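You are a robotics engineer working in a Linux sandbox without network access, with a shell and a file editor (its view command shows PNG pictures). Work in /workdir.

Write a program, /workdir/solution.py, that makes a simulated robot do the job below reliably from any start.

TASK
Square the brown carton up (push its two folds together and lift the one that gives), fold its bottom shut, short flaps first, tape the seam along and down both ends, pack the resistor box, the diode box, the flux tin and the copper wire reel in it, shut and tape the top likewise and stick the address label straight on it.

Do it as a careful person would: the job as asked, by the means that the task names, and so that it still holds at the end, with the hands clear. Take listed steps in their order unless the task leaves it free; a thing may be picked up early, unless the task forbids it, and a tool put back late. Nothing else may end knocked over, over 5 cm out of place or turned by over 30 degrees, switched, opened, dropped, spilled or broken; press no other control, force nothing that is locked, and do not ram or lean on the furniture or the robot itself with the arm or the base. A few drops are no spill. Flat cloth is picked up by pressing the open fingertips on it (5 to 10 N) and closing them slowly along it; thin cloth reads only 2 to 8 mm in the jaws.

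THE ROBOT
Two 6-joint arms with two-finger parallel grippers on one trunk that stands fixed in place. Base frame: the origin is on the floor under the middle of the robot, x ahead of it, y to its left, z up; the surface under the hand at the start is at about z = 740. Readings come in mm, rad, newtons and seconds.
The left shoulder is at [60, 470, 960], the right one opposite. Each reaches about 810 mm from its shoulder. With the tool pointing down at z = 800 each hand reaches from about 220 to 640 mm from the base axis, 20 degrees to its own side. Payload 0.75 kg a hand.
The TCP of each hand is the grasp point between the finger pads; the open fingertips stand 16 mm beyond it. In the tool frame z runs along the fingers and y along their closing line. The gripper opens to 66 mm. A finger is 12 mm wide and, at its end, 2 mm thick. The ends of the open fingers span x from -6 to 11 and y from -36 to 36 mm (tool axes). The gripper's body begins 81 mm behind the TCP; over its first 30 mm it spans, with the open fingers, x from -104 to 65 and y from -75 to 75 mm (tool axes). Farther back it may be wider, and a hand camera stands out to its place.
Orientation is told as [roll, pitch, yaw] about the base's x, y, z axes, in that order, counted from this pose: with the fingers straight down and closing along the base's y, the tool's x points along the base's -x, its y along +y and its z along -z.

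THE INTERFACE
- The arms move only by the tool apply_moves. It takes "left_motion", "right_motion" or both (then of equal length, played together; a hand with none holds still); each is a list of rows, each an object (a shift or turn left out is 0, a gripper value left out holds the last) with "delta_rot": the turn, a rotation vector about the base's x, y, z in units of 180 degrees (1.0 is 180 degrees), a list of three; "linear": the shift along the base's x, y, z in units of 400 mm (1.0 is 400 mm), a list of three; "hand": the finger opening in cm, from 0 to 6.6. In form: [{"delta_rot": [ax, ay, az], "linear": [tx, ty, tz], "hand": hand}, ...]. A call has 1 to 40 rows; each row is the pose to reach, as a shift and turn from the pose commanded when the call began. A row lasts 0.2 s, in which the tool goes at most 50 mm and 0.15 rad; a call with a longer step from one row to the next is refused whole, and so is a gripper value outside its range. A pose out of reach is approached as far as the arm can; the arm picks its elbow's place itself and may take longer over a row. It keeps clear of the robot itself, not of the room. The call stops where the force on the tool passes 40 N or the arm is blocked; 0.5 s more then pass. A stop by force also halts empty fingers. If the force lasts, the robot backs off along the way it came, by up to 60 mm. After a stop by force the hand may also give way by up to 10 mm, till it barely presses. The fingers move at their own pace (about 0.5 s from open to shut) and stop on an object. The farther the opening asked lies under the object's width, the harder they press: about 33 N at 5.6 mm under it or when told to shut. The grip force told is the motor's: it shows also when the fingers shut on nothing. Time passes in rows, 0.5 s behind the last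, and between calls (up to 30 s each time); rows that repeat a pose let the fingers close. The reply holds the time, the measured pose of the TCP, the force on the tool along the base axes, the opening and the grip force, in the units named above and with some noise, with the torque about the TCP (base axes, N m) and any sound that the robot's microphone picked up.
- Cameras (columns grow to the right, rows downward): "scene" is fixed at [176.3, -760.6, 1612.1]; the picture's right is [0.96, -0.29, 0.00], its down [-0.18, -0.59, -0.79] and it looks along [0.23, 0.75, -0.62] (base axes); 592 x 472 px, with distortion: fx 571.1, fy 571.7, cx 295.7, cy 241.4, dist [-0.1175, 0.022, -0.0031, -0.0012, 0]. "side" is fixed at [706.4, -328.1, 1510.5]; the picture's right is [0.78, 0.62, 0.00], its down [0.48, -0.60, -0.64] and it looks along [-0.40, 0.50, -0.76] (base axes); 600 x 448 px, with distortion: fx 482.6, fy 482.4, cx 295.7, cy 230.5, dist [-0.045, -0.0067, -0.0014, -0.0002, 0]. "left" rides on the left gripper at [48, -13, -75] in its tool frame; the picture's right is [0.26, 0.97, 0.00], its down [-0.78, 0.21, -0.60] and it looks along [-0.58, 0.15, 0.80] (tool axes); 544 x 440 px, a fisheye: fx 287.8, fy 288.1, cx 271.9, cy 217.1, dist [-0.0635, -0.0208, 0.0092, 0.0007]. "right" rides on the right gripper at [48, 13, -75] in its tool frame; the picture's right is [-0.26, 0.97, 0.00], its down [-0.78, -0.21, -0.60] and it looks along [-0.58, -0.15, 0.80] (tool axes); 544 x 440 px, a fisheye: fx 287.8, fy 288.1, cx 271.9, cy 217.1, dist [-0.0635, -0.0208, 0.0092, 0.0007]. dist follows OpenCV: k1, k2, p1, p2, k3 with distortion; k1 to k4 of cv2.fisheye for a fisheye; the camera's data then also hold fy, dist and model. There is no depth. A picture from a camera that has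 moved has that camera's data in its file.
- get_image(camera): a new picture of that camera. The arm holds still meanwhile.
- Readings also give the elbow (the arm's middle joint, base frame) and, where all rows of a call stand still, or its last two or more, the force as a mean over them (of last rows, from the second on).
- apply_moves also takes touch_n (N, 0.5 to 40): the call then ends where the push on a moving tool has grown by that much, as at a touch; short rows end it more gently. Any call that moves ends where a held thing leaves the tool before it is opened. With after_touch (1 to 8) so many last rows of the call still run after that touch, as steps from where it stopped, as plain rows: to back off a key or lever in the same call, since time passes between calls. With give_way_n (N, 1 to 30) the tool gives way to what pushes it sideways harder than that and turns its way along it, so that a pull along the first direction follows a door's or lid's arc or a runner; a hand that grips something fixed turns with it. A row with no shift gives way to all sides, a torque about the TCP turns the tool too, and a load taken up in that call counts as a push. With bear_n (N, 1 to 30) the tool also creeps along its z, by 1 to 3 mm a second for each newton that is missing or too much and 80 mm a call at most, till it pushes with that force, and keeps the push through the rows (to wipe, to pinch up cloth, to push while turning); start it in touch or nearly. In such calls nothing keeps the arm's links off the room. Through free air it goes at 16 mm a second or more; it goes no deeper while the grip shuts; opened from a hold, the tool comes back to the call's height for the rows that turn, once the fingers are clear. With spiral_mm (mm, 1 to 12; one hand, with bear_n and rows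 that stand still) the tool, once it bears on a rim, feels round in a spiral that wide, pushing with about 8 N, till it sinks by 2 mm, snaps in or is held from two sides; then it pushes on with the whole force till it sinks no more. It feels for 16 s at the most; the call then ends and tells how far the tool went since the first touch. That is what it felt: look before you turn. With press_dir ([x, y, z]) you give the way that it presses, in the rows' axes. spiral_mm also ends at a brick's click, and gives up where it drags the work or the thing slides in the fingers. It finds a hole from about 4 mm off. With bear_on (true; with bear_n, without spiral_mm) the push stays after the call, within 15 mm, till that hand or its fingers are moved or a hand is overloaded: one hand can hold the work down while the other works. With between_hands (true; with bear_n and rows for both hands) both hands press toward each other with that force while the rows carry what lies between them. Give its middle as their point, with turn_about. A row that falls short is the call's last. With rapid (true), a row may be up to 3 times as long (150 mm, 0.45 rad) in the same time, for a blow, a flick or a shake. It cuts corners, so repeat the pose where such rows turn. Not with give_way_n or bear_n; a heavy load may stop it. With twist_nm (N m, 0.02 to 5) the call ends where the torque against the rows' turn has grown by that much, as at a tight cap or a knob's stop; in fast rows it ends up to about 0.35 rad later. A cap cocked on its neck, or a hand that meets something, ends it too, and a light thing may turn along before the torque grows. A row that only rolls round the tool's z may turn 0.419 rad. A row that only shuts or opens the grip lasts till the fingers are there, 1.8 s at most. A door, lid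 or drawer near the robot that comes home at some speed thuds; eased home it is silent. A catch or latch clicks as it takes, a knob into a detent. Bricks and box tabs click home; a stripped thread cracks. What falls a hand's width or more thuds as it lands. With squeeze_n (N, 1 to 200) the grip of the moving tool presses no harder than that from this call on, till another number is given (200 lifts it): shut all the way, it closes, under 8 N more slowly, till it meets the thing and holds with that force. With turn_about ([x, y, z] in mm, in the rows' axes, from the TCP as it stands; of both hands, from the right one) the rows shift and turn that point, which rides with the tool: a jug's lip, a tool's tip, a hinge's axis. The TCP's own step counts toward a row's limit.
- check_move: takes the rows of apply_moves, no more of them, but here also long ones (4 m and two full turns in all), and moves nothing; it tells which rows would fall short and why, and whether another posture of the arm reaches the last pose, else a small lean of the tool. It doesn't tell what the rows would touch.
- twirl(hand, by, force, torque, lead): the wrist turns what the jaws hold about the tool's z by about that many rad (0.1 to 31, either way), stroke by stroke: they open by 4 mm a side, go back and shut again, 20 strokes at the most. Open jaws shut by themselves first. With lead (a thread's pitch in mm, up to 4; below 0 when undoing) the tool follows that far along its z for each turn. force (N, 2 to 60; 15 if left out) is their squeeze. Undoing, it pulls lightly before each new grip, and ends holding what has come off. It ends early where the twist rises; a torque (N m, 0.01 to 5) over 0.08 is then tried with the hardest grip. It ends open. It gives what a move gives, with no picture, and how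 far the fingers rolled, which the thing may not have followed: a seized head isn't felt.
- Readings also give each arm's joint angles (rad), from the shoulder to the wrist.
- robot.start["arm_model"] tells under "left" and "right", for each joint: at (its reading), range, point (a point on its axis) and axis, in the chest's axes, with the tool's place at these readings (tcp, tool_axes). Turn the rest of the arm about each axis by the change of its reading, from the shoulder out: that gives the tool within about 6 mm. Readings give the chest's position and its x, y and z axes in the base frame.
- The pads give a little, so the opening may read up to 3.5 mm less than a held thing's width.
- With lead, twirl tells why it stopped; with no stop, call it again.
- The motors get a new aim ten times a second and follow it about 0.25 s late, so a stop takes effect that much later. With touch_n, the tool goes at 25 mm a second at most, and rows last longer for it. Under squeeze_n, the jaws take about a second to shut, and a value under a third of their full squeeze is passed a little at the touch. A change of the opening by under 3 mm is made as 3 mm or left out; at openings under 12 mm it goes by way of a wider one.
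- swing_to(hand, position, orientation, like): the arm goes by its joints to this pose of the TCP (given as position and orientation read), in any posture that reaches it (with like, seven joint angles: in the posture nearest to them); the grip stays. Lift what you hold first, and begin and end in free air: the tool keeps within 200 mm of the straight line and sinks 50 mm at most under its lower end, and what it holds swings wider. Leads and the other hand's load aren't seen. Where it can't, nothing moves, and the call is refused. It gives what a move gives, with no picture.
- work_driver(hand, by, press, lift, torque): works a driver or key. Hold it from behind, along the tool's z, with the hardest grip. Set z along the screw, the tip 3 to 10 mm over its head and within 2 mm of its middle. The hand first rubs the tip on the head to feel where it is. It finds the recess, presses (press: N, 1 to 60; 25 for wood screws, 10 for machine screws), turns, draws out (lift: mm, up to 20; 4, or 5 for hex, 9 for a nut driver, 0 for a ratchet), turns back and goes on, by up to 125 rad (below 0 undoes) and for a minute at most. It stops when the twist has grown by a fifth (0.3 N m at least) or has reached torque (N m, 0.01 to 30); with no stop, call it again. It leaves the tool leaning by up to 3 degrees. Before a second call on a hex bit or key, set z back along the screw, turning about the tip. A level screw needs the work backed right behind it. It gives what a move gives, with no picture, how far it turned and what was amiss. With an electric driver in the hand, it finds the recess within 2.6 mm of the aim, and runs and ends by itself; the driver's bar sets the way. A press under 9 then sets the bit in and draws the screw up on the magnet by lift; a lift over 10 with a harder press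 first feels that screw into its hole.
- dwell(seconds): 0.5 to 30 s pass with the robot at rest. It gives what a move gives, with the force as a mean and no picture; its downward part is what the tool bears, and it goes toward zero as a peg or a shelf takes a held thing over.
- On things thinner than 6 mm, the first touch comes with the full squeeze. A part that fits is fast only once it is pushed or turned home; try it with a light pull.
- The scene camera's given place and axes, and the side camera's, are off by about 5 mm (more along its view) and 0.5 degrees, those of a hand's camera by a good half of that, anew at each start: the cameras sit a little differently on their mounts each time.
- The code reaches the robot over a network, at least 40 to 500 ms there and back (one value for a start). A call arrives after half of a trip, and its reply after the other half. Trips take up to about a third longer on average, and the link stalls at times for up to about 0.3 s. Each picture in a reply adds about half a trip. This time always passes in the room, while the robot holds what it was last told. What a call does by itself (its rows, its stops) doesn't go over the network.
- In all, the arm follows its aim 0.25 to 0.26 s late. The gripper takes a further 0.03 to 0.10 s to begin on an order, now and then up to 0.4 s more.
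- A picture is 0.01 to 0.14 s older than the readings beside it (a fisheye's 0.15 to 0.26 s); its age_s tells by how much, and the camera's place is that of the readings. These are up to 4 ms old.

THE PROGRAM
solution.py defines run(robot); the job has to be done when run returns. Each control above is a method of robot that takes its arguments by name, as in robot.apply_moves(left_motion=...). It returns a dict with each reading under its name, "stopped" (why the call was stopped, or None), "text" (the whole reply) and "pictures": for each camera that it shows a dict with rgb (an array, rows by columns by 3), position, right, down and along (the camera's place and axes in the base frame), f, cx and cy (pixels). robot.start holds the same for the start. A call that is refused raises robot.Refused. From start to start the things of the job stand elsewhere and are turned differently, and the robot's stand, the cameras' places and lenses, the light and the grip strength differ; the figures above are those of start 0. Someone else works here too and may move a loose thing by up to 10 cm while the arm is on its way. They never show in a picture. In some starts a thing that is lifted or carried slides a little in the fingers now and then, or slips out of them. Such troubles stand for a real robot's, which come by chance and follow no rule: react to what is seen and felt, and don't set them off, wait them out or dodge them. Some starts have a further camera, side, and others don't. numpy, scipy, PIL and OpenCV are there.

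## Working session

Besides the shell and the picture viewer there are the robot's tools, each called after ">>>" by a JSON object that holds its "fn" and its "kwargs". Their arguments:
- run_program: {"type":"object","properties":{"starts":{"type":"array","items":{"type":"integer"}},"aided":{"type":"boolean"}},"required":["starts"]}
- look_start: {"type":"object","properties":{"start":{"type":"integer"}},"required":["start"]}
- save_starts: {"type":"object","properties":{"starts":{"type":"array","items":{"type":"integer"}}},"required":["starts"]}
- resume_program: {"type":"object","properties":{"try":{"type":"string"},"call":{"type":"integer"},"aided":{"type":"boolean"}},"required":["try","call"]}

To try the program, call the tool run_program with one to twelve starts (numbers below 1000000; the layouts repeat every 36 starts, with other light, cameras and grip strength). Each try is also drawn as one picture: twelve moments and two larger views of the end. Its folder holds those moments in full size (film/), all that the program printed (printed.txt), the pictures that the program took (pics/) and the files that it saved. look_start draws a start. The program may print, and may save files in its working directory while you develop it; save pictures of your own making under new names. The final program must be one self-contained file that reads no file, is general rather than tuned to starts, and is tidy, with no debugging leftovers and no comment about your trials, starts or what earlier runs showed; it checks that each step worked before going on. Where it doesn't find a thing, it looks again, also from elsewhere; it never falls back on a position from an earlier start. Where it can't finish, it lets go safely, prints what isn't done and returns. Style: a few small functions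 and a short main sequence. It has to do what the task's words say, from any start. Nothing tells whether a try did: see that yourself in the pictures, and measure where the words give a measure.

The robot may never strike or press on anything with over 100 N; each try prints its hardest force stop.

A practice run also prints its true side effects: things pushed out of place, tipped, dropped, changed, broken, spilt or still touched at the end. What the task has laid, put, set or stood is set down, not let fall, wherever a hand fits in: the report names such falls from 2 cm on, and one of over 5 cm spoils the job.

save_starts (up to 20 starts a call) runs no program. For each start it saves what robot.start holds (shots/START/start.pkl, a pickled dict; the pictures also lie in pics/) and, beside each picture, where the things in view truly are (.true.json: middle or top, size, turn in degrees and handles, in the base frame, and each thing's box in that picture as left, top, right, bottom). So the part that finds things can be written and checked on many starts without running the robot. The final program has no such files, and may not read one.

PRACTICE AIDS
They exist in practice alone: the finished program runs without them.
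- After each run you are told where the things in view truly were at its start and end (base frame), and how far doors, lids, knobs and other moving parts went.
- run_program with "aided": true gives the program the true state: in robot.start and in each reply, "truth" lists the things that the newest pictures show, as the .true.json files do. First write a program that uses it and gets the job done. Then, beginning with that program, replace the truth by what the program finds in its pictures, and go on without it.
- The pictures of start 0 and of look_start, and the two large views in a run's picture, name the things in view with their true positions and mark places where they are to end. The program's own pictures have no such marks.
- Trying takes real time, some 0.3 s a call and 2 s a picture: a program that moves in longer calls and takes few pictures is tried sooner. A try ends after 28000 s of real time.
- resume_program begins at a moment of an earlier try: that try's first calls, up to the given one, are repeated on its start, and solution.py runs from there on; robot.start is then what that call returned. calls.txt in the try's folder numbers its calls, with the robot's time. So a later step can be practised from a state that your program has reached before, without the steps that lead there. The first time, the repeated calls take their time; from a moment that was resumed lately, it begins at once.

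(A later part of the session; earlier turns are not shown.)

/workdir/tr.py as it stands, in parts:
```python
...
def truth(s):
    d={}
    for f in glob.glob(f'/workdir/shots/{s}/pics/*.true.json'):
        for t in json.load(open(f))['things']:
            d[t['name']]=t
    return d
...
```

```bash
cd /workdir; for f in e9 e23 e28 e29 e30 e31 e32 e33 e34 e2 calib cam geo chk t5 tr last; do echo "#### $f"; cat $f.py; done; cat mk.sh
```

```text
#### e9
def slide(g):
    R=aim(0,0)
    g.go(L,tip((440,270,800),R),w=66); g.go(L,tip((440,270,765),R),fix=True); g.l.push=V(0,0,-10)
    g.go(L,tip((440,270,748),R),mm=5,hold=1)
    g.go(L,tip((365,270,748),R),mm=8,hold=1); g.l.push=V(0,0,0); g.by(L,(0,0,60))
def square(g,w=18,wl=6):
    xl,y,_=g.truth('left wall')['centre']; y+=75; yr=y-370
    LP=lambda y,z,t=28,wl=wl:at((xl,y,z),aim(-90,t,-90),(3,-wl/2-2,16)); RP=lambda y,z:at((xl,y,z),aim(85,30,90),(3,w/2+2,16))
    zl,zr=733+(wl+4)*np.sin(np.radians(28)),735+(w+4)*.5
    g.swing({L:LP(y+15,800),Rt:RP(yr-15,800)},{L:wl,Rt:w})
    g.move({L:[LP(y+12,765)],Rt:[RP(yr-12,765)]},hold=1); g.settle(L,Rt)
    g.l.push=V(0,0,-3); g.rt.push=V(0,0,-3)
    g.move({L:[LP(y+8,zl)],Rt:[RP(yr-8,zr)]},mm=6,hold=1); pass
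    g.l.push=V(0,-5,-3); g.rt.push=V(0,5,-3)
    g.move({L:[LP(y-2,zl)],Rt:[RP(yr+2,zr)]},mm=4,hold=1); g.st('in'); zl+=2; zr+=2
    def pose(h,th,P,tl=28):
        t=np.radians(th); D=np.sqrt(220**2+150**2+2*220*150*np.cos(t)); d=V(0,-np.sqrt(D*D-h*h),h)/D
        g.l.push=P*d*V(1,1,0); g.rt.push=-P*d*V(1,1,.5)
        return {L:[LP(yr-D*d[1],zl,tl)],Rt:[RP(yr+1,zr+h)]}
    for a in [(22,2,6),(22,2,9),(22,2,12),(22,2,15),(22,2,18),(22,2,21)]:
        g.move(pose(*a),mm=8,hold=1); print(a[2],end=' ')
        if g.truth('left wall')['now']>5: break
    else: return
    zl+=4
    for a in [(45,18,8),(75,30,6),(108,47,4),(130,62,3),(143,75,3,36),(145,87,3,45)]: g.move(pose(*a),mm=8,hold=1)
    g.rt.push=V(0,2,-10); g.go(Rt,RP(yr+3,zr+140),hold=1); g.st('hold')
    g.l.push=V(0,0,0); g.by(L,(0,30,30)); g.by(L,(0,100,150)); p=g.rt.goal[0]+g.rt.goal[1]@V(3,w/2+2,16)
    C=lambda th:V(0,-150*np.cos(np.radians(th)),150*np.sin(np.radians(th))-150)
    arc=lambda th,dz=0:at(p+C(th)+dz*Z,aim(np.interp(th,(90,135),(85,68)),np.interp(th,(90,135),(30,46)),90),(3,np.interp(th,(110,135),(w/2+2,w/4)),16))
    for th in (100,110,120,128,135,138):
        g.rt.push=V(0,3,np.interp(th,(100,135),(-10,-4))); g.go(Rt,arc(th),mm=8); g.st('o%d'%th,(Rt,))
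    g.rt.push=V(0,0,0)
    for th in (125,110,100,90,82): g.go(Rt,arc(th,np.interp(th,(90,125),(12,6))),mm=8); g.st('b%d'%th,(Rt,))
    g.by(Rt,(-10,-30,30)); g.st('free')
def run(robot):
    g=lab13(robot); g.pic('side'); slide(g); square(g); g.pic('side')
#### e23
def run(robot):
    g=lab13(robot); standup(g,(375,190),27); g.pic('side'); shorts(g,*box(g,1)); c,W=box(g)
    fold(g,lambda *a:long_pose(c,W,*a),(0,15,35,55,70,85)); g.swing({L:PARK[L]})
    hold(g,*box(g)); g.pic('side')
#### e28
def run(robot):
    g=lab13(robot); g.pic('side'); tipover(g,*box(g)); g.pic('side'); assert g.truth('brown carton')['centre'][2]<860; upright(g,V(396,200,854),0,(380,185),31); g.swing(PARK); g.pic('side')
#### e29
def run(robot):
    g=lab13(robot); g.swing({Rt:tip((330,-300,1020),aim(20,20))})
    for a in (('resistor box',-1,-1),('diode box',-1,1),('flux tin',1,-1),('copper wire reel',1,1)): pack(g,*a)
    g.swing(PARK); g.pic('side')
#### e30
def run(robot):
    g=lab13(robot); g.pic('side'); c,W=box2(g); print(c,azof(W))
    fold(g,lambda *a:short_pose(c,W,*a),(0,15,35,55,75,95),w=0); g.swing({Rt:PARK[Rt]}); g.pic('side'); c,W=box2(g)
    crease(g,c,W,1); crease(g,c,W,-1); g.pic('side'); c,W=box2(g)
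    fold(g,lambda *a:long_pose(c,W,*a),(-50,-20,10,35,55,70,85)); g.swing(PARK); g.pic('side'); g.st('end')
#### e31
def run(robot):
    g=lab13(robot); g.pic('side'); c,W=box3(g); shove(g,c,W,82,5); g.by(L,(0,20,120)); g.pic('side'); c,W=box3(g); print(c,azof(W)); to=V(c[0],183,802)
    steer(g,c,W,to[:2],36); g.move({h:[up(steer_pose(to,36,-45),120)[h]] for h in (L,Rt)}); g.pic('side'); c,W=box3(g); print(c,azof(W))
    fold(g,lambda *a:long_pose(c,W,*a),(30,45,60,75,85,93)); g.swing({L:PARK[L]}); hold(g,*box3(g),az=25,tilt=45); take(g,355,530,58)
#### e32
def take2(g,x0,y0,tilt):
    R=aim(0,0); g.swing({L:tip((x0,y0-20,930),R)},{L:45})
    g.go(L,tip((x0,y0,790),R),fix=True); g.go(L,tip((x0,y0,752),R),mm=10,fix=True)
    g.grip(L,0); g.pic('side'); gunst(g,'grip'); g.l.push=V(0,0,3); c=V(x0+226,y0,740); d=V(x0,y0,768)-c
    for a,t in ((10,0),(20,5),(30,10),(40,15),(50,20),(60,20),(68,20)): g.go(L,(c+rot(Y,a)@d,aim(0,t)),mm=15)
    g.l.push=V(0,0,4.5)
    for P in ((V(480,500,1100),aim(-15,20)),(V(440,400,1190),aim(-55,35)),(V(440,400,1200),aim(-55,tilt))): g.go(L,P,mm=20,hold=2)
    g.go(L,(V(470,380,1190),aim(-63,tilt-24)),mm=20,fix=True); g.pic('side'); gunst(g,'taken')
def run(robot):
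    g=hold13(robot,0); g.pic('side'); c,W=box3(g); take2(g,355,530,58); tape2(g,c,W,True); snap(g,Rt,'right1')
    g.rt.push=V(0,0,0); g.by(Rt,(0,-30,60)); g.swing({Rt:PARK[Rt]}); g.go(L,(V(400,400,1200),aim(-63,35))); g.pic('side','scene','right')
#### e33
def run(robot):
    g=Bot(robot); g.l.off=np.radians([1.91,0.95,-0.3,-4.03,-1.8,2.12]); g.rt.off=np.radians([0.34,0.65,0.3,-2.65,0.33,-4.77]); g.anchor(L,V(0,0,4.5)); g.anchor(Rt)
    putback(g); g.swing({L:PARK[L]}); g.pic('side'); c,W=box3(g); pull(g,c,W,90); g.swing({L:PARK[L]}); g.pic('side')
    t=g.truth('address label'); P=lambda *d:lab_pose(V(*t['centre']),t['yaw']+90,d)
    g.jump(Rt,P(-45,-45,120),-1); print(g.rt.joints(),g.rt.q); g.go(Rt,P(-35,-40,15),w=24,fix=True); labsay(g,'pre'); snap(g,Rt,'right0')
    g.go(Rt,P(-20,-24,3),mm=6,fix=True); g.go(Rt,P(0,0,0),mm=5,fix=True); labsay(g,'in'); g.grip(Rt,0); labsay(g,'grip'); snap(g,Rt,'right1')
    for d in ((-5,0,8),(-12,0,25),(-25,0,50),(-40,0,90)): g.go(Rt,P(*d),mm=5,hold=1); labsay(g,str(d))
    g.pic('scene'); snap(g,Rt,'right2')
#### e34
def run(robot):
    g=Bot(robot); g.l.off=np.radians([1.91,0.95,-0.3,-4.03,-1.8,2.12]); g.rt.off=np.radians([0.34,0.65,0.3,-2.65,0.33,-4.77]); g.anchor(L); g.anchor(Rt)
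    g.pic('side'); c,W=box3(g); m=c+W@V(0,-32,56); P=lambda *d:lab_pose(m,azof(W),d); print(m)
    g.go(Rt,(g.rt.goal[0]+V(0,0,40),g.rt.goal[1]),P(12,0,100)); g.go(Rt,P(12,0,70),fix=True); labsay(g,'over')
    for d in ((12,0,55),(8,0,40),(4,0,25),(1,0,12),(0,0,4)): g.go(Rt,P(*d),mm=4,hold=1); labsay(g,str(d))
    Q=lambda x,z:tip(m+W@V(x,0,z),W@aim(-80,10))
    g.swing({L:Q(25,100)},{L:40}); g.go(L,Q(25,25),fix=True); g.go(L,Q(25,2),mm=5); g.l.push=V(0,0,-8); g.go(L,Q(25,-2),hold=3); labsay(g,'press')
    g.grip(Rt,12); labsay(g,'open'); g.go(Rt,P(-25,-30,8),mm=4,hold=1); labsay(g,'out'); g.go(Rt,P(-60,-90,60))
    g.l.push=V(0,0,0); g.go(L,Q(25,15),Q(-35,15)); labsay(g,'up'); g.l.push=V(0,0,-8); g.go(L,Q(-35,-2),mm=5,hold=3); g.l.push=V(0,0,0); g.go(L,Q(-35,100)); g.swing({L:PARK[L]}); labsay(g,'end'); g.pic('scene')
#### e2
def run(robot):
    import pickle
    g=Rig(robot); rng=np.random.default_rng(int(abs(robot.start['left_position'][0])*10)); log=[]
    def rec(kind,h,cmd,pic=None):
        log.append(dict(kind=kind,h=h,cmd=cmd,r={k:v for k,v in g.last.items() if k!='pictures'},pic=pic))
    def cgo(h,cmd,p,R):
        p0,Ra=cmd; rv=Ro.from_matrix(R@Ra.T).as_rotvec(); d=p-p0
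        n=int(max(1,np.ceil(np.linalg.norm(d)/40),np.ceil(np.linalg.norm(rv)/0.14)))
        g.last=robot.apply_moves(**{h+'_motion':[dict(linear=list(d*i/n/400),delta_rot=list(rv*i/n/np.pi)) for i in range(1,n+1)]})
        if g.last['stopped']: print(g.last['stopped'])
    def clear(h,a,b):
        q0=None
        for t in np.linspace(0,1,15):
            p=a[0]+(b[0]-a[0])*t; R=Ro.from_rotvec(Ro.from_matrix(b[1]@a[1].T).as_rotvec()*t).as_matrix()@a[1]
            if margin(h,p,R)<0.06: return False
            q=ik(h,p,R)
            if q0 is not None and np.abs(q-q0).max()>.5: return False
            q0=q
        return True
    for h in (Rt,L):
        p,R=(np.array([300.,-50,1000]),aim(0,0)) if h==Rt else (np.array([380.,400,1000]),aim(0,0))
        g.last=robot.swing_to(hand=h,position=list(p),orientation=[0,0,0]); print(g.last['text'][-300:]); cmd=(p,R); rec('swing',h,cmd)
        n=0
        while n<22:
            if h==L: p=rng.uniform([300,60,860],[500,480,1080]); R=aim(rng.uniform(-110,40),rng.uniform(0,60),rng.uniform(-70,70))
            else: p=rng.uniform([300,-150,880],[450,180,1020]); R=aim(rng.uniform(10,90),rng.uniform(0,65),rng.uniform(-70,70))
            if not clear(h,cmd,(p,R)) or (p-R[:,2]*200)[0]<200 or (p-R[:,2]*100)[2]<930: continue
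            cgo(h,cmd,p,R); cmd=(p,R); rec('move',h,cmd)
            g.last=robot.dwell(seconds=0.5)
            r=robot.get_image(camera=h); rec('still',h,cmd,r['pictures'][h]); n+=1
        if h==Rt: g.last=robot.swing_to(hand=h,position=[300,-300,1100],orientation=[0,0,0])
    pickle.dump((robot.start,log),open('log.pkl','wb'))
#### calib
from lab import *
from cam import *
import itertools,pickle
from scipy.optimize import least_squares
def feats(v):
    g=cv2.cvtColor(v['cam'].rgb,cv2.COLOR_RGB2GRAY)
    k,d=cv2.SIFT_create(contrastThreshold=0.012).detectAndCompute(g,None)
    uv=np.array([x.pt for x in k])-0.25; sz=np.array([x.size for x in k]); c=v['cam']
    ok=(cv2.blur(g,(5,5))[uv[:,1].round().astype(int),uv[:,0].round().astype(int)]>0.3*np.percentile(g,80))&(np.hypot(uv[:,0]-c.cx,uv[:,1]-c.cy)<262)&(sz<14)
    v['uv'],v['sz']=uv[ok],sz[ok]; v['d']=np.sqrt(d/d.sum(1,keepdims=True))[ok]; v['ray']=c.ray(v['uv'])@c.R
def match(V):
    M=[]
    for i,j in itertools.combinations(range(len(V)),2):
        a,b=V[i],V[j]; S=a['d']@b['d'].T; n=np.arange(len(S)); o=S.argmax(1); best=S[n,o]; mut=S.argmax(0)[o]==n; S[n,o]=0
        ok=mut&(1-best<0.6*(1-S.max(1)))&(np.linalg.norm(a['uv']-b['uv'][o],axis=1)>4)
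        M+=[(i,x,j,y) for x,y in zip(n[ok],o[ok])]
    return np.array(M)
def pose(v,y):
    p0,Ra=fk(v['h'],v['q']); p1,Rb=fk(v['h'],v['q']+y[:6]); c=v['cam']
    return p1+Rb@(Ra.T@(c.p-p0)+y[6:9]), Rb@Ro.from_rotvec(y[9:12]).as_matrix()@Ra.T@c.R
SD=np.tile(np.r_[np.radians([1.2,1.2,1.2,3,2,4]),[2.5]*3,[.004]*3],2)
def solve(V,M,verbose=False):
    ra=np.array([V[i]['ray'][x] for i,x,_,_ in M]); rb=np.array([V[j]['ray'][y] for _,_,j,y in M]); I,J=M[:,0],M[:,2]
    sz=np.array([np.hypot(V[i]['sz'][x],V[j]['sz'][y]) for i,x,j,y in M])
    def geo(x):
        Y=(x*SD).reshape(2,12); PR=[pose(v,Y[int(v['h']==Rt)]) for v in V]; P=np.array([a for a,_ in PR]); R=np.array([b for _,b in PR])
        return P[I],P[J],np.einsum('nij,nj->ni',R[I],ra),np.einsum('nij,nj->ni',R[J],rb)
    def res(x):
        pa,pb,a,b=geo(x); t=pb-pa; na,nb=np.cross(t,a),np.cross(t,b)
        return (na*b).sum(1)/np.sqrt((na**2).sum(1)+(nb**2).sum(1))
    def points(x):
        pa,pb,a,b=geo(x); t=pb-pa; c=(a*b).sum(1); s=((t*a).sum(1)-c*(t*b).sum(1))/(1-c*c+1e-9)
        return pa+a*s[:,None],s,c
    x=np.zeros(24); cnt=np.bincount(I*100+J)[I*100+J]
    for sc in [.06,.04,.03,.02,.012,.008,.005,.004,.003,.002,.002,.002,.002]:
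        r=res(x); Jm=np.stack([(res(x+1e-3*e)-r)/1e-3 for e in np.eye(24)],1); X,s,c=points(x)
        w=1/(1+(r/sc)**2)**2/sc**2*((s>60)&(s<1200))/(1+cnt/60)/(1+(sz/8)**2)
        H=Jm.T@(Jm*w[:,None])+np.eye(24); x=x-np.linalg.solve(H,Jm.T@(w*r)+x)
    if verbose: print('n',len(M),'inl',(abs(r)<.003).mean().round(2),'med',np.median(abs(r[abs(r)<.006]))*288)
    return (x*SD).reshape(2,12),np.linalg.inv(H),X[(abs(r)<.002)&(c<.9)]
def show(Y):
    for y in Y: print('   ',np.degrees(y[:6]).round(2),y[6:9].round(1),np.degrees(y[9:]).round(2))
TEST={L:[([400,300,760],aim(0,0)),([450,520,770],aim(0,0)),([380,100,850],aim(-50,30)),([380,250,1050],aim(0,90,90))],Rt:[([400,80,760],aim(60,42)),([330,-80,760],aim(0,0)),([380,160,850],aim(60,55))]}
def dev(Y,Z):
    return np.array([np.linalg.norm(fk(h,ik(h,np.array(p),R)+Y[k,:6])[0]-fk(h,ik(h,np.array(p),R)+Z[k,:6])[0]) for k,h in enumerate((L,Rt)) for p,R in TEST[h]]).round(1)
if __name__=='__main__':
  np.set_printoptions(precision=2,suppress=True,linewidth=170)
  for s in (13,1,6):
    st,log=pickle.load(open(f'runs/006_start{s}/log.pkl','rb'))
    V=[dict(h=e['h'],q=np.delete(e['r'][e['h']+'_joint angles'],2),cam=Cam(e['pic'])) for e in log if e['kind']=='still']
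    for v in V: feats(v)
    Y,C,X=solve(V,match(V),True); show(Y); print('nominal',dev(Y,Y*0))
    t=X[(abs(X[:,2]-745)<20)&(X[:,0]>260)]; print(np.histogram(t[:,2],np.arange(730,762,2))[0])
    for k in range(3):
        W=V[k::3]; Z,_,_=solve(W,match(W)); print(dev(Y,Z))
#### cam
import json,cv2,numpy as np
class Cam:
    def __init__(s,d,rgb=None):
        s.p=np.array(d['position'],float); R=np.array([d['right'],d['down'],d['along']],float).T
        u,_,v=np.linalg.svd(R); s.R=u@v
        s.fx,s.fy,s.cx,s.cy=d['f'],d.get('fy',d['f']),d['cx'],d['cy']; s.k=np.array(d.get('dist',[0]*5),float); s.fish=d.get('model')=='fisheye'
        s.rgb=d.get('rgb') if rgb is None else rgb
    def proj(s,P):
        q=(np.asarray(P,float)-s.p)@s.R
        if s.fish:
            r=np.hypot(q[...,0],q[...,1])+1e-9; t=np.arctan2(r,q[...,2]); t2=t*t; k=s.k
            d=t*(1+t2*(k[0]+t2*(k[1]+t2*(k[2]+t2*k[3]))))/r
            x,y=q[...,0]*d,q[...,1]*d
        else:
            a,b=q[...,0]/q[...,2],q[...,1]/q[...,2]; r2=a*a+b*b; k=s.k
            d=1+r2*(k[0]+r2*(k[1]+r2*k[4])); x=a*d+2*k[2]*a*b+k[3]*(r2+2*a*a); y=b*d+k[2]*(r2+2*b*b)+2*k[3]*a*b
        return np.stack([x*s.fx+s.cx,y*s.fy+s.cy],-1)
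    def ray(s,uv):
        uv=np.asarray(uv,float); x=(uv[...,0]-s.cx)/s.fx; y=(uv[...,1]-s.cy)/s.fy; k=s.k
        if s.fish:
            rd=np.hypot(x,y)+1e-9; t=rd.copy()
            for _ in range(12):
                t2=t*t; t=rd/(1+t2*(k[0]+t2*(k[1]+t2*(k[2]+t2*k[3]))))
            d=np.stack([x/rd*np.sin(t),y/rd*np.sin(t),np.cos(t)],-1)
        else:
            a,b=x.copy(),y.copy()
            for _ in range(12):
                r2=a*a+b*b; d=1+r2*(k[0]+r2*(k[1]+r2*k[4]))
                a,b=(x-2*k[2]*a*b-k[3]*(r2+2*a*a))/d,(y-k[2]*(r2+2*b*b)-2*k[3]*a*b)/d
            d=np.stack([a,b,np.ones_like(a)],-1); d/=np.linalg.norm(d,axis=-1,keepdims=True)
        return d@s.R.T
    def onz(s,uv,z):
        d=s.ray(uv); return s.p+d*((z-s.p[2])/d[...,2])[...,None]
    def ortho(s,x0,x1,y0,y1,z,res=1.):
        X,Y=np.meshgrid(np.arange(x1,x0,-res),np.arange(y1,y0,-res),indexing='ij')
        uv=s.proj(np.stack([X,Y,np.full_like(X,z)],-1)).astype(np.float32)
        return cv2.remap(s.rgb,uv[...,0],uv[...,1],cv2.INTER_CUBIC)
def load(path):
    path=path[:-4] if path.endswith('.png') else path
    return Cam(json.load(open(path+'.json')),cv2.imread(path+'.png')[...,::-1].copy())
def grid(im,x0,x1,y0,y1,res,step=50):
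    im=im.copy()
    for x in range(int(np.ceil(x0/step))*step,int(x1),step):
        r=min(len(im)-1,int((x1-x)/res)); im[r,::4]=(0,255,255); cv2.putText(im,str(x),(0,r),0,.4,(0,255,255))
    for y in range(int(np.ceil(y0/step))*step,int(y1),step):
        c=min(im.shape[1]-1,int((y1-y)/res)); im[::4,c]=(0,255,255); cv2.putText(im,str(y),(c,10),0,.4,(0,255,255))
    return im
def save(f,im): cv2.imwrite(f,np.ascontiguousarray(im[...,::-1]))
#### geo
from lab import *
def handpts(h,w):
    s=-1 if h==L else 1
    P=[(-8,y,-91,22) for y in(-60,-30,0,30,60)]+[(-25,y,-91,16) for y in(-62,62)]+[(12,y,-91,16) for y in(-62,62)]+[(55,13*s,-85,18),(30,13*s,-95,15),(-95,0,-118,32),(-55,0,-118,18),(0,0,-130,35),(0,0,-165,35)]
    for k in(-1,1): P+=[(3,k*(w/2+2),12,5),(3,k*(w/2+5),-5,9),(0,k*(w/2+9),-28,15),(0,k*(w/2+11),-55,24)]
    return np.array(P,float)
def armpts(h,pose,w):
    q=ik(h,*pose); a,o,p,R=chain(h,q); H=handpts(h,w); P=np.c_[p+H[:,:3]@R.T,H[:,3]]
    seg=lambda a,b,r,n:np.c_[a+np.linspace(0,1,n)[:,None]*(b-a),np.full(n,r)]
    return q,np.vstack([P,seg(o[2],o[3],40,8),seg(o[0],o[2],50,5)[1:]])
def gap(A,B): return (np.linalg.norm(A[:,None,:3]-B[None,:,:3],axis=2)-A[:,None,3]-B[None,:,3]).min()
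def qm(q): return min((q-LO).min(),(HI-q).min(),q[2]-.3,q[4]-.15)
GUN=np.array([(0,0,w,11) for w in(-18,0,18)]+[(-103+30*np.cos(a),61+30*np.sin(a),0,32) for a in np.arange(0,6.2,1.05)]+[(-45,12,0,28)]+[(u,33,0,18) for u in range(-170,-300,-25)],float)
def gun(p,psi,lean,rel,Lg):
    "roller at p, travelling toward azimuth psi"
    v=-V(np.cos(np.radians(psi)),np.sin(np.radians(psi)),0); G=np.array([-Z,v,np.cross(-Z,v)]).T@rot(Z,-lean)
    R=G@R0.T@rot(Y,-rel); return (p+G@V(-Lg,33,0),R),np.c_[p+GUN[:,:3]@G.T,GUN[:,3]]
def room(P):
    top=np.where(P[:,0]-P[:,3]<150,833,740); card=(670+np.maximum(P[:,2]-740,0)*.4-P[:,0]-P[:,3])
    return min((640-P[:,1]-P[:,3]).min(),(P[:,2]-P[:,3]-top).min(),card.min())
if __name__=='__main__':
  res=[]
  for cx,cy in ((340,180),(340,220),(380,180),(380,220)):
   for ax in (15,30,45,60,75):
    for back in (0,1):
     for rel in (0,25,45,65,90,115,135,160):
      psi=ax+180*back; d=V(np.cos(np.radians(psi)),np.sin(np.radians(psi)),0); m=9; rm=1e9; ends=[]
      for top in (921,850):
        c=V(cx,cy,top); E=[]
        for s,z,l in ((-135,-50,25),(-114,11,20),(-60,11,15),(0,11,0),(114,11,-35),(125,-50,-48)):
            pose,Gp=gun(c+s*d+z*Z,psi,l,rel,205); q,A=armpts(L,pose,22); m=min(m,qm(q)); P=np.vstack([A[:-3],Gp]); rm=min(rm,room(P)); E.append(np.vstack([A,Gp]))
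        ends.append((c,np.vstack(E[:3]),np.vstack(E[-2:])))
      if m<.1 or rm<15: continue
      best=[]
      for k in (1,2):
        b=(-99,)
        for az in (60,75,90,105):
          for tilt in (35,45,55,62):
            for s in (-20,10):
              t=1e9
              for e in ends:
                q,B=armpts(Rt,tip(e[0]+s*d*(1-2*back)+3*Z,aim(az,tilt)),55)
                t=min(t,gap(B,e[k]) if qm(q)>.05 else -99)
              b=max(b,(round(t),az,tilt,s))
        best.append(b)
      res.append((min(best[0][0],best[1][0],rm,m*200),cx,cy,psi,rel,round(m,2),round(rm),best))
  for r in sorted(res,reverse=True)[:30]: print(r)
#### chk
from geo import *
exec(open('work.py').read())
def body(h,pose,w=60):
    q,P=armpts(h,pose,w); B=Rz(SG[h]*q[0])@Ry(q[1]); return q,np.vstack([P,np.r_[SH[h]+B@[0,0,300.],40]])
def chk(name,h,poses,w=60):
    o=[body(h,p,w) for p in poses]; m=[qm(q) for q,_ in o]; k=int(np.argmin(m)); r=[room(P[np.r_[0:15,17:19,21:31,34:36]]) for _,P in o]
    print('%-10s %s margin %.2f at %d q'%(name,h[0],m[k],k),o[k][0],'room %.0f at %d'%(min(r),np.argmin(r)),'jump %.2f'%max([0]+[abs(a[0]-b[0]).max() for a,b in zip(o,o[1:])]))
def swingp(h,a,b): qa,qb=ik(h,*a),ik(h,*b); return [fk(h,qa+(qb-qa)*t) for t in np.linspace(0,1,12)]
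if __name__=='__main__':
    to,az=(375,190),27
    for beta in (15,30,45):
        pre,way,end=stand_path(V(360,345,817),0,to,az,beta); chk('stand%d'%beta,L,pre+way+[end]); chk('sw',L,swingp(L,tip((300,250,1060),aim(-10,30,-90)),(pre[0][0]+50*Z,pre[0][1])))
    for zc in (866,795):
        c,W=V(*to,zc),rot(Z,az)
        for h in (L,Rt):
            chk('short',h,[up(short_pose(c,W,0,35),50)[h]]+[short_pose(c,W,a)[h] for a in (0,30,60,95)]); chk('long',h,[up(long_pose(c,W,0,35),50)[h]]+[long_pose(c,W,a)[h] for a in (0,30,60,90)])
        chk('crease',L,[crease_pose(c,W,s,3,z) for s in (1,-1) for z in (100,-27)]); chk('hold',Rt,[hold_pose(c,W,z) for z in (80,0)])
        print('gap',[round(gap(body(L,f(c,W,90)[L])[1],body(Rt,f(c,W,90)[Rt])[1])) for f in (short_pose,long_pose)])
#### t5
from chk import *
G=rot(Y,122)@R0; rel=(V(117,-39,202),G)
for c in (V(407,191,792),V(385,185,792),V(385,190,866)):
  W=rot(Z,36); top=c+55*Z
  def S(K):
   o=[]
   for x,z,l in K:
    p,R=gunpose(rel,top+W@V(x,0,z),l,36-90); q,A=body(L,(p,R),22); o.append(np.vstack([A,np.c_[p+R@rel[0]+GUN[:,:3]@(R@G).T,GUN[:,3]]]))
   return np.vstack(o)
  S1=S(((-114,11,-20),(-135,15,-40),(-125,-5,-56),(-125,-45,-56),(-150,-45,-40),(-170,40,-35))); S2=S([(x,11,np.interp(x,(-114,40),(-20,10))) for x in range(-114,41,22)])
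  for a,t,x,dy,sp in ((45,48,0,-62,0),(55,48,0,-62,0),(55,48,-20,-62,0),(65,50,-20,-62,0),(65,50,-40,-62,0),(45,48,0,-62,-40),(45,48,0,-62,40),(45,48,0,-62,90),(45,48,0,-62,-90)):
    P=tip(top+W@V(x,dy,0),W@aim(a,t,sp)); q,A=body(Rt,P,0); print(c,a,t,x,dy,sp,round(qm(q),2),round(gap(A,S1)),round(gap(A,S2)))
  for x in (45,35,25):
    print([round(gap(body(Rt,hold_pose(c,W,0,x=hx,az=25,tilt=45),62)[1],S([(x,11,l)]))) for hx in (-20,-40) for l in (5,17)])
#### tr
import json,glob,pickle,numpy as np
def truth(s):
    d={}
    for f in glob.glob(f'/workdir/shots/{s}/pics/*.true.json'):
        for t in json.load(open(f))['things']:
            d[t['name']]=t
    return d
def start(s): return pickle.load(open(f'/workdir/shots/{s}/start.pkl','rb'))
#### last
import sys,glob,cv2,numpy as np
# last.py cam n scale [crop]: montage of last n pictures of that camera in the newest run
d=sorted(glob.glob('runs/*'))[-1]; cam,n,s=sys.argv[1],int(sys.argv[2]),float(sys.argv[3]); c=[int(x) for x in sys.argv[4:8]]
fs=sorted(glob.glob(d+'/pics/*_%s.png'%cam))[-n:] or sorted(glob.glob(d+'/%s*.png'%cam))[-n:]; ims=[]
for f in fs:
    im=cv2.imread(f)
    if c: im=im[c[1]:c[3],c[0]:c[2]]
    im=cv2.resize(im,None,fx=s,fy=s,interpolation=cv2.INTER_CUBIC if s>1 else cv2.INTER_AREA); cv2.putText(im,f.split('/')[-1][:-4],(2,12),0,.45,(0,255,255)); ims.append(im)
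k=max(1,min(len(ims),1850//ims[0].shape[1])); k=int(np.ceil(len(ims)/np.ceil(len(ims)/k))); ims+=[ims[0]*0]*(-len(ims)%k)
cv2.imwrite('v/a.png',np.vstack([np.hstack(ims[i:i+k]) for i in range(0,len(ims),k)]))
#!/bin/bash
cat lab.py work.py $1 > solution.py
```

View /workdir/v/lay.png

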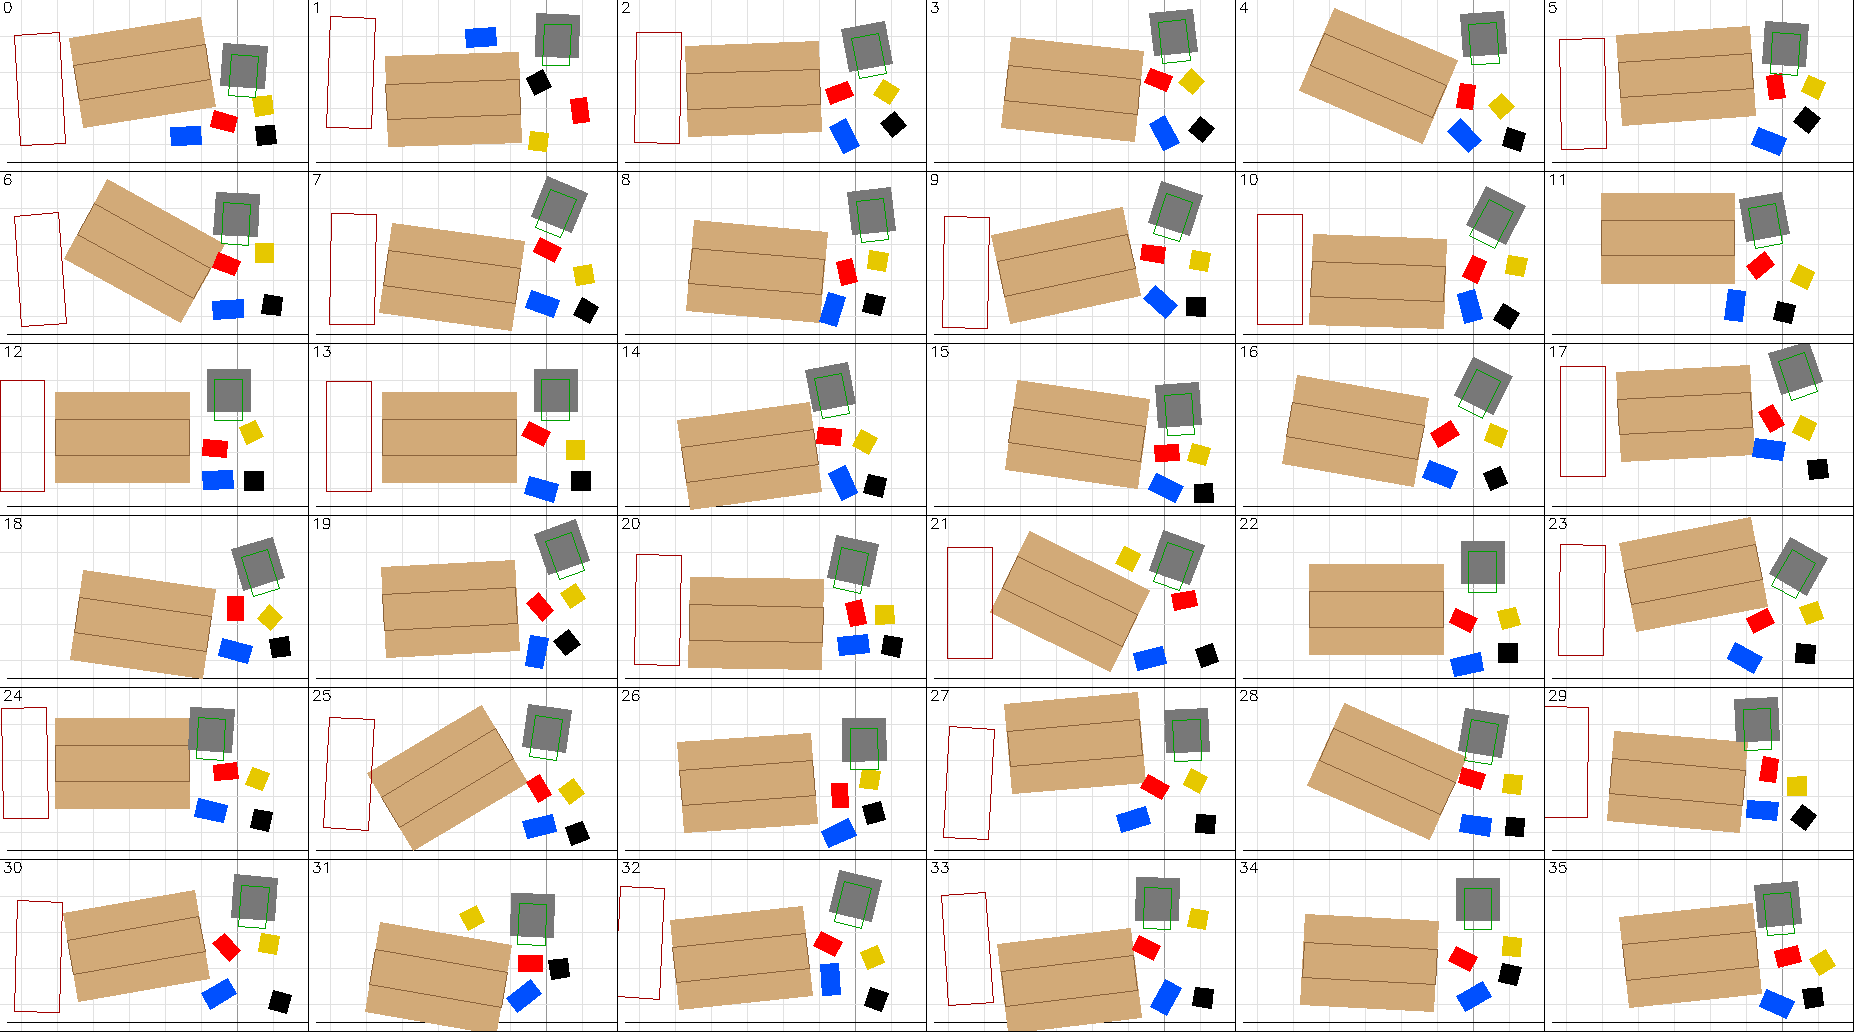

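```bash
cd /workdir; ls runs | tail -12; ls runs/083_start13; cat runs/083_start13/calls.txt | awk 'NR%12==0' | cut -c1-110 | tail -60; ls shots/13 shots/13/pics; nproc
```

```text
072_start13
073_start13
074_start13
075_start13
076_start13
077_start13
078_start13
079_start13
080_start13
081_start13
082_start13
083_start13
calls.txt
film
film.png
pics
printed.txt
solution.py
12 15.8 s apply_moves
24 33.3 s apply_moves
36 52.1 s apply_moves
48 68.7 s apply_moves
60 99.4 s get_image
72 119.9 s apply_moves
84 137.4 s apply_moves
96 158.5 s apply_moves
108 185.2 s apply_moves
120 208.0 s apply_moves
132 228.8 s apply_moves
144 243.4 s apply_moves
156 264.8 s swing_to
168 279.3 s get_image
180 289.8 s get_image
192 310.2 s get_image
204 328.4 s get_image
216 344.4 s get_image
228 364.3 s swing_to
240 387.4 s apply_moves
252 409.3 s apply_moves
264 433.9 s apply_moves
276 466.4 s apply_moves
288 480.3 s apply_moves
300 498.4 s apply_moves
312 516.6 s apply_moves
324 533.6 s get_image
336 548.4 s apply_moves
348 567.0 s apply_moves
360 580.7 s apply_moves
372 603.2 s apply_moves
384 625.2 s apply_moves
396 643.0 s get_image
408 660.8 s apply_moves
420 683.1 s apply_moves
432 710.4 s apply_moves
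444 732.9 s apply_moves
456 753.0 s swing_to
468 773.2 s apply_moves
480 791.3 s apply_moves
492 811.5 s apply_moves
504 827.0 s apply_moves
516 840.9 s apply_moves
528 859.4 s get_image
540 877.0 s apply_moves
552 897.7 s get_image
564 920.3 s get_image
576 936.9 s swing_to
588 956.5 s apply_moves
600 976.4 s apply_moves
612 995.0 s apply_moves
624 1004.8 s get_image
636 1017.7 s apply_moves
648 1029.1 s get_image
660 1043.5 s apply_moves
shots/13:
pics
start.pkl

shots/13/pics:
000_left.json
000_left.png
000_left.true.json
000_right.json
000_right.png
000_right.true.json
000_scene.json
000_scene.png
000_scene.true.json
000_side.json
000_side.png
000_side.true.json
2
```

View /workdir/runs/083_start13/film.png

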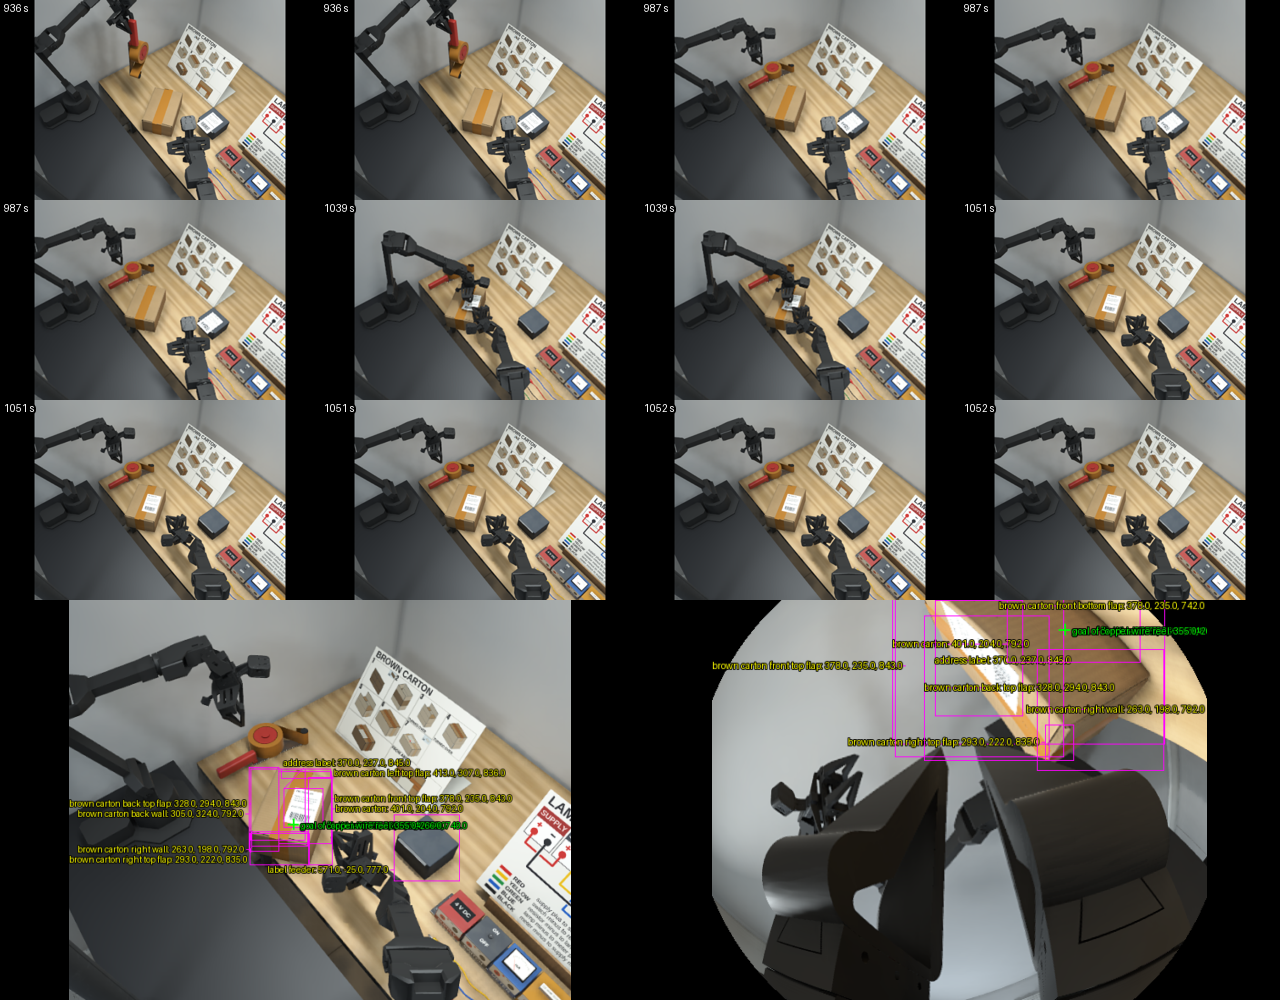

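```bash
cd /workdir; python3 -c "
import cv2,numpy as np
ims=[cv2.resize(cv2.imread(f'shots/13/pics/000_{c}.png'),(560,448)) for c in ('scene','left','right')]
ims2=[cv2.resize(cv2.imread(f'shots/25/pics/000_{c}.png'),(560,448)) for c in ('scene','left','right')]
cv2.imwrite('v/a.png',np.vstack([np.hstack(ims),np.hstack(ims2)]))
"; python3 -c "
from tr import *
for k,v in truth(13).items(): print(k,{a:b for a,b in v.items() if a not in('name','box')})
"
```

```text
resistor box {'centre': [296.0, 14.0, 755.0], 'size': [84.0, 50.0, 30.0], 'yaw': 74.0, 'tilt': 0, 'foot_top_z': [740.0, 770.0]}
brown carton inside {'top': [395.0, 345.0, 818.0], 'size': [208.0, 138.0], 'yaw': -90.0}
diode box {'centre': [450.0, 29.0, 754.0], 'size': [66.0, 44.0, 28.0], 'yaw': 63.0, 'tilt': 0, 'foot_top_z': [740.0, 768.0]}
flux tin {'centre': [406.0, -80.0, 753.0], 'size': [51.0, 51.0, 26.0], 'yaw': -90.0, 'tilt': 0, 'foot_top_z': [740.0, 766.0]}
copper wire reel {'centre': [320.0, -96.0, 756.0], 'size': [52.0, 52.0, 32.0], 'yaw': -90.0, 'tilt': 0, 'foot_top_z': [740.0, 772.0]}
address label {'centre': [545.0, -25.0, 815.0], 'size': [76.0, 114.0, 0.0], 'yaw': -90.0, 'tilt': 0, 'foot_top_z': [814.0, 816.0]}
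brown carton left bottom flap {'centre': [355.0, 380.0, 748.0], 'handles': [[325.0, 356.0, 749.0]], 'moves': 'turns', 'axis': [0.0, -1.0, 0.03], 'pivot': [393.0, 380.0, 748.0], 'now': 0.0, 'shut_open': [90.0, 0.0]}
brown carton front bottom flap {'centre': [351.0, 345.0, 742.0], 'handles': [[321.0, 381.0, 742.0]], 'moves': 'turns', 'axis': [0.0, 1.0, 0.0], 'pivot': [389.0, 345.0, 742.0], 'now': 0.0, 'shut_open': [90.0, 0.0]}
brown carton left wall {'centre': [440.0, 380.0, 748.0], 'moves': 'turns', 'axis': [-1.0, 0.0, 0.0], 'pivot': [440.0, 305.0, 749.0], 'now': 2.0, 'shut_open': [90.0, 0.0]}
brown carton back bottom flap {'centre': [351.0, 195.0, 751.0], 'handles': [[321.0, 160.0, 751.0]], 'moves': 'turns', 'axis': [0.0, -1.0, 0.0], 'pivot': [389.0, 195.0, 751.0], 'now': 0.0, 'shut_open': [90.0, 0.0]}
brown carton right bottom flap {'centre': [355.0, 160.0, 744.0], 'handles': [[325.0, 184.0, 744.0]], 'moves': 'turns', 'axis': [0.0, 1.0, -0.03], 'pivot': [393.0, 160.0, 744.0], 'now': -0.0, 'shut_open': [90.0, 0.0]}
red tape gun {'centre': [443.0, 550.0, 769.0], 'size': [307.0, 125.0, 58.0], 'yaw': 0.0, 'tilt': 0, 'foot_top_z': [740.0, 798.0], 'handles': [[350.0, 533.0, 769.0]]}
brown carton left top flap {'centre': [525.0, 380.0, 748.0], 'handles': [[555.0, 380.0, 748.0]], 'moves': 'turns', 'axis': [0.0, 1.0, -0.03], 'pivot': [487.0, 380.0, 748.0], 'now': 0.0, 'shut_open': [90.0, 0.0]}
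black banana plug {'centre': [329.0, -191.0, 746.0], 'size': [13.0, 13.0, 51.0], 'yaw': 90.0, 'tilt': 90, 'foot_top_z': [740.0, 753.0]}
brown carton front top flap {'centre': [529.0, 345.0, 742.0], 'handles': [[558.0, 345.0, 742.0]], 'moves': 'turns', 'axis': [0.0, -1.0, 0.0], 'pivot': [491.0, 345.0, 742.0], 'now': 0.0, 'shut_open': [90.0, 0.0]}
brown carton back wall {'centre': [440.0, 195.0, 751.0], 'moves': 'turns', 'axis': [-1.0, 0.0, 0.0], 'pivot': [440.0, 85.0, 749.0], 'now': 178.0, 'shut_open': [90.0, 0.0]}
```

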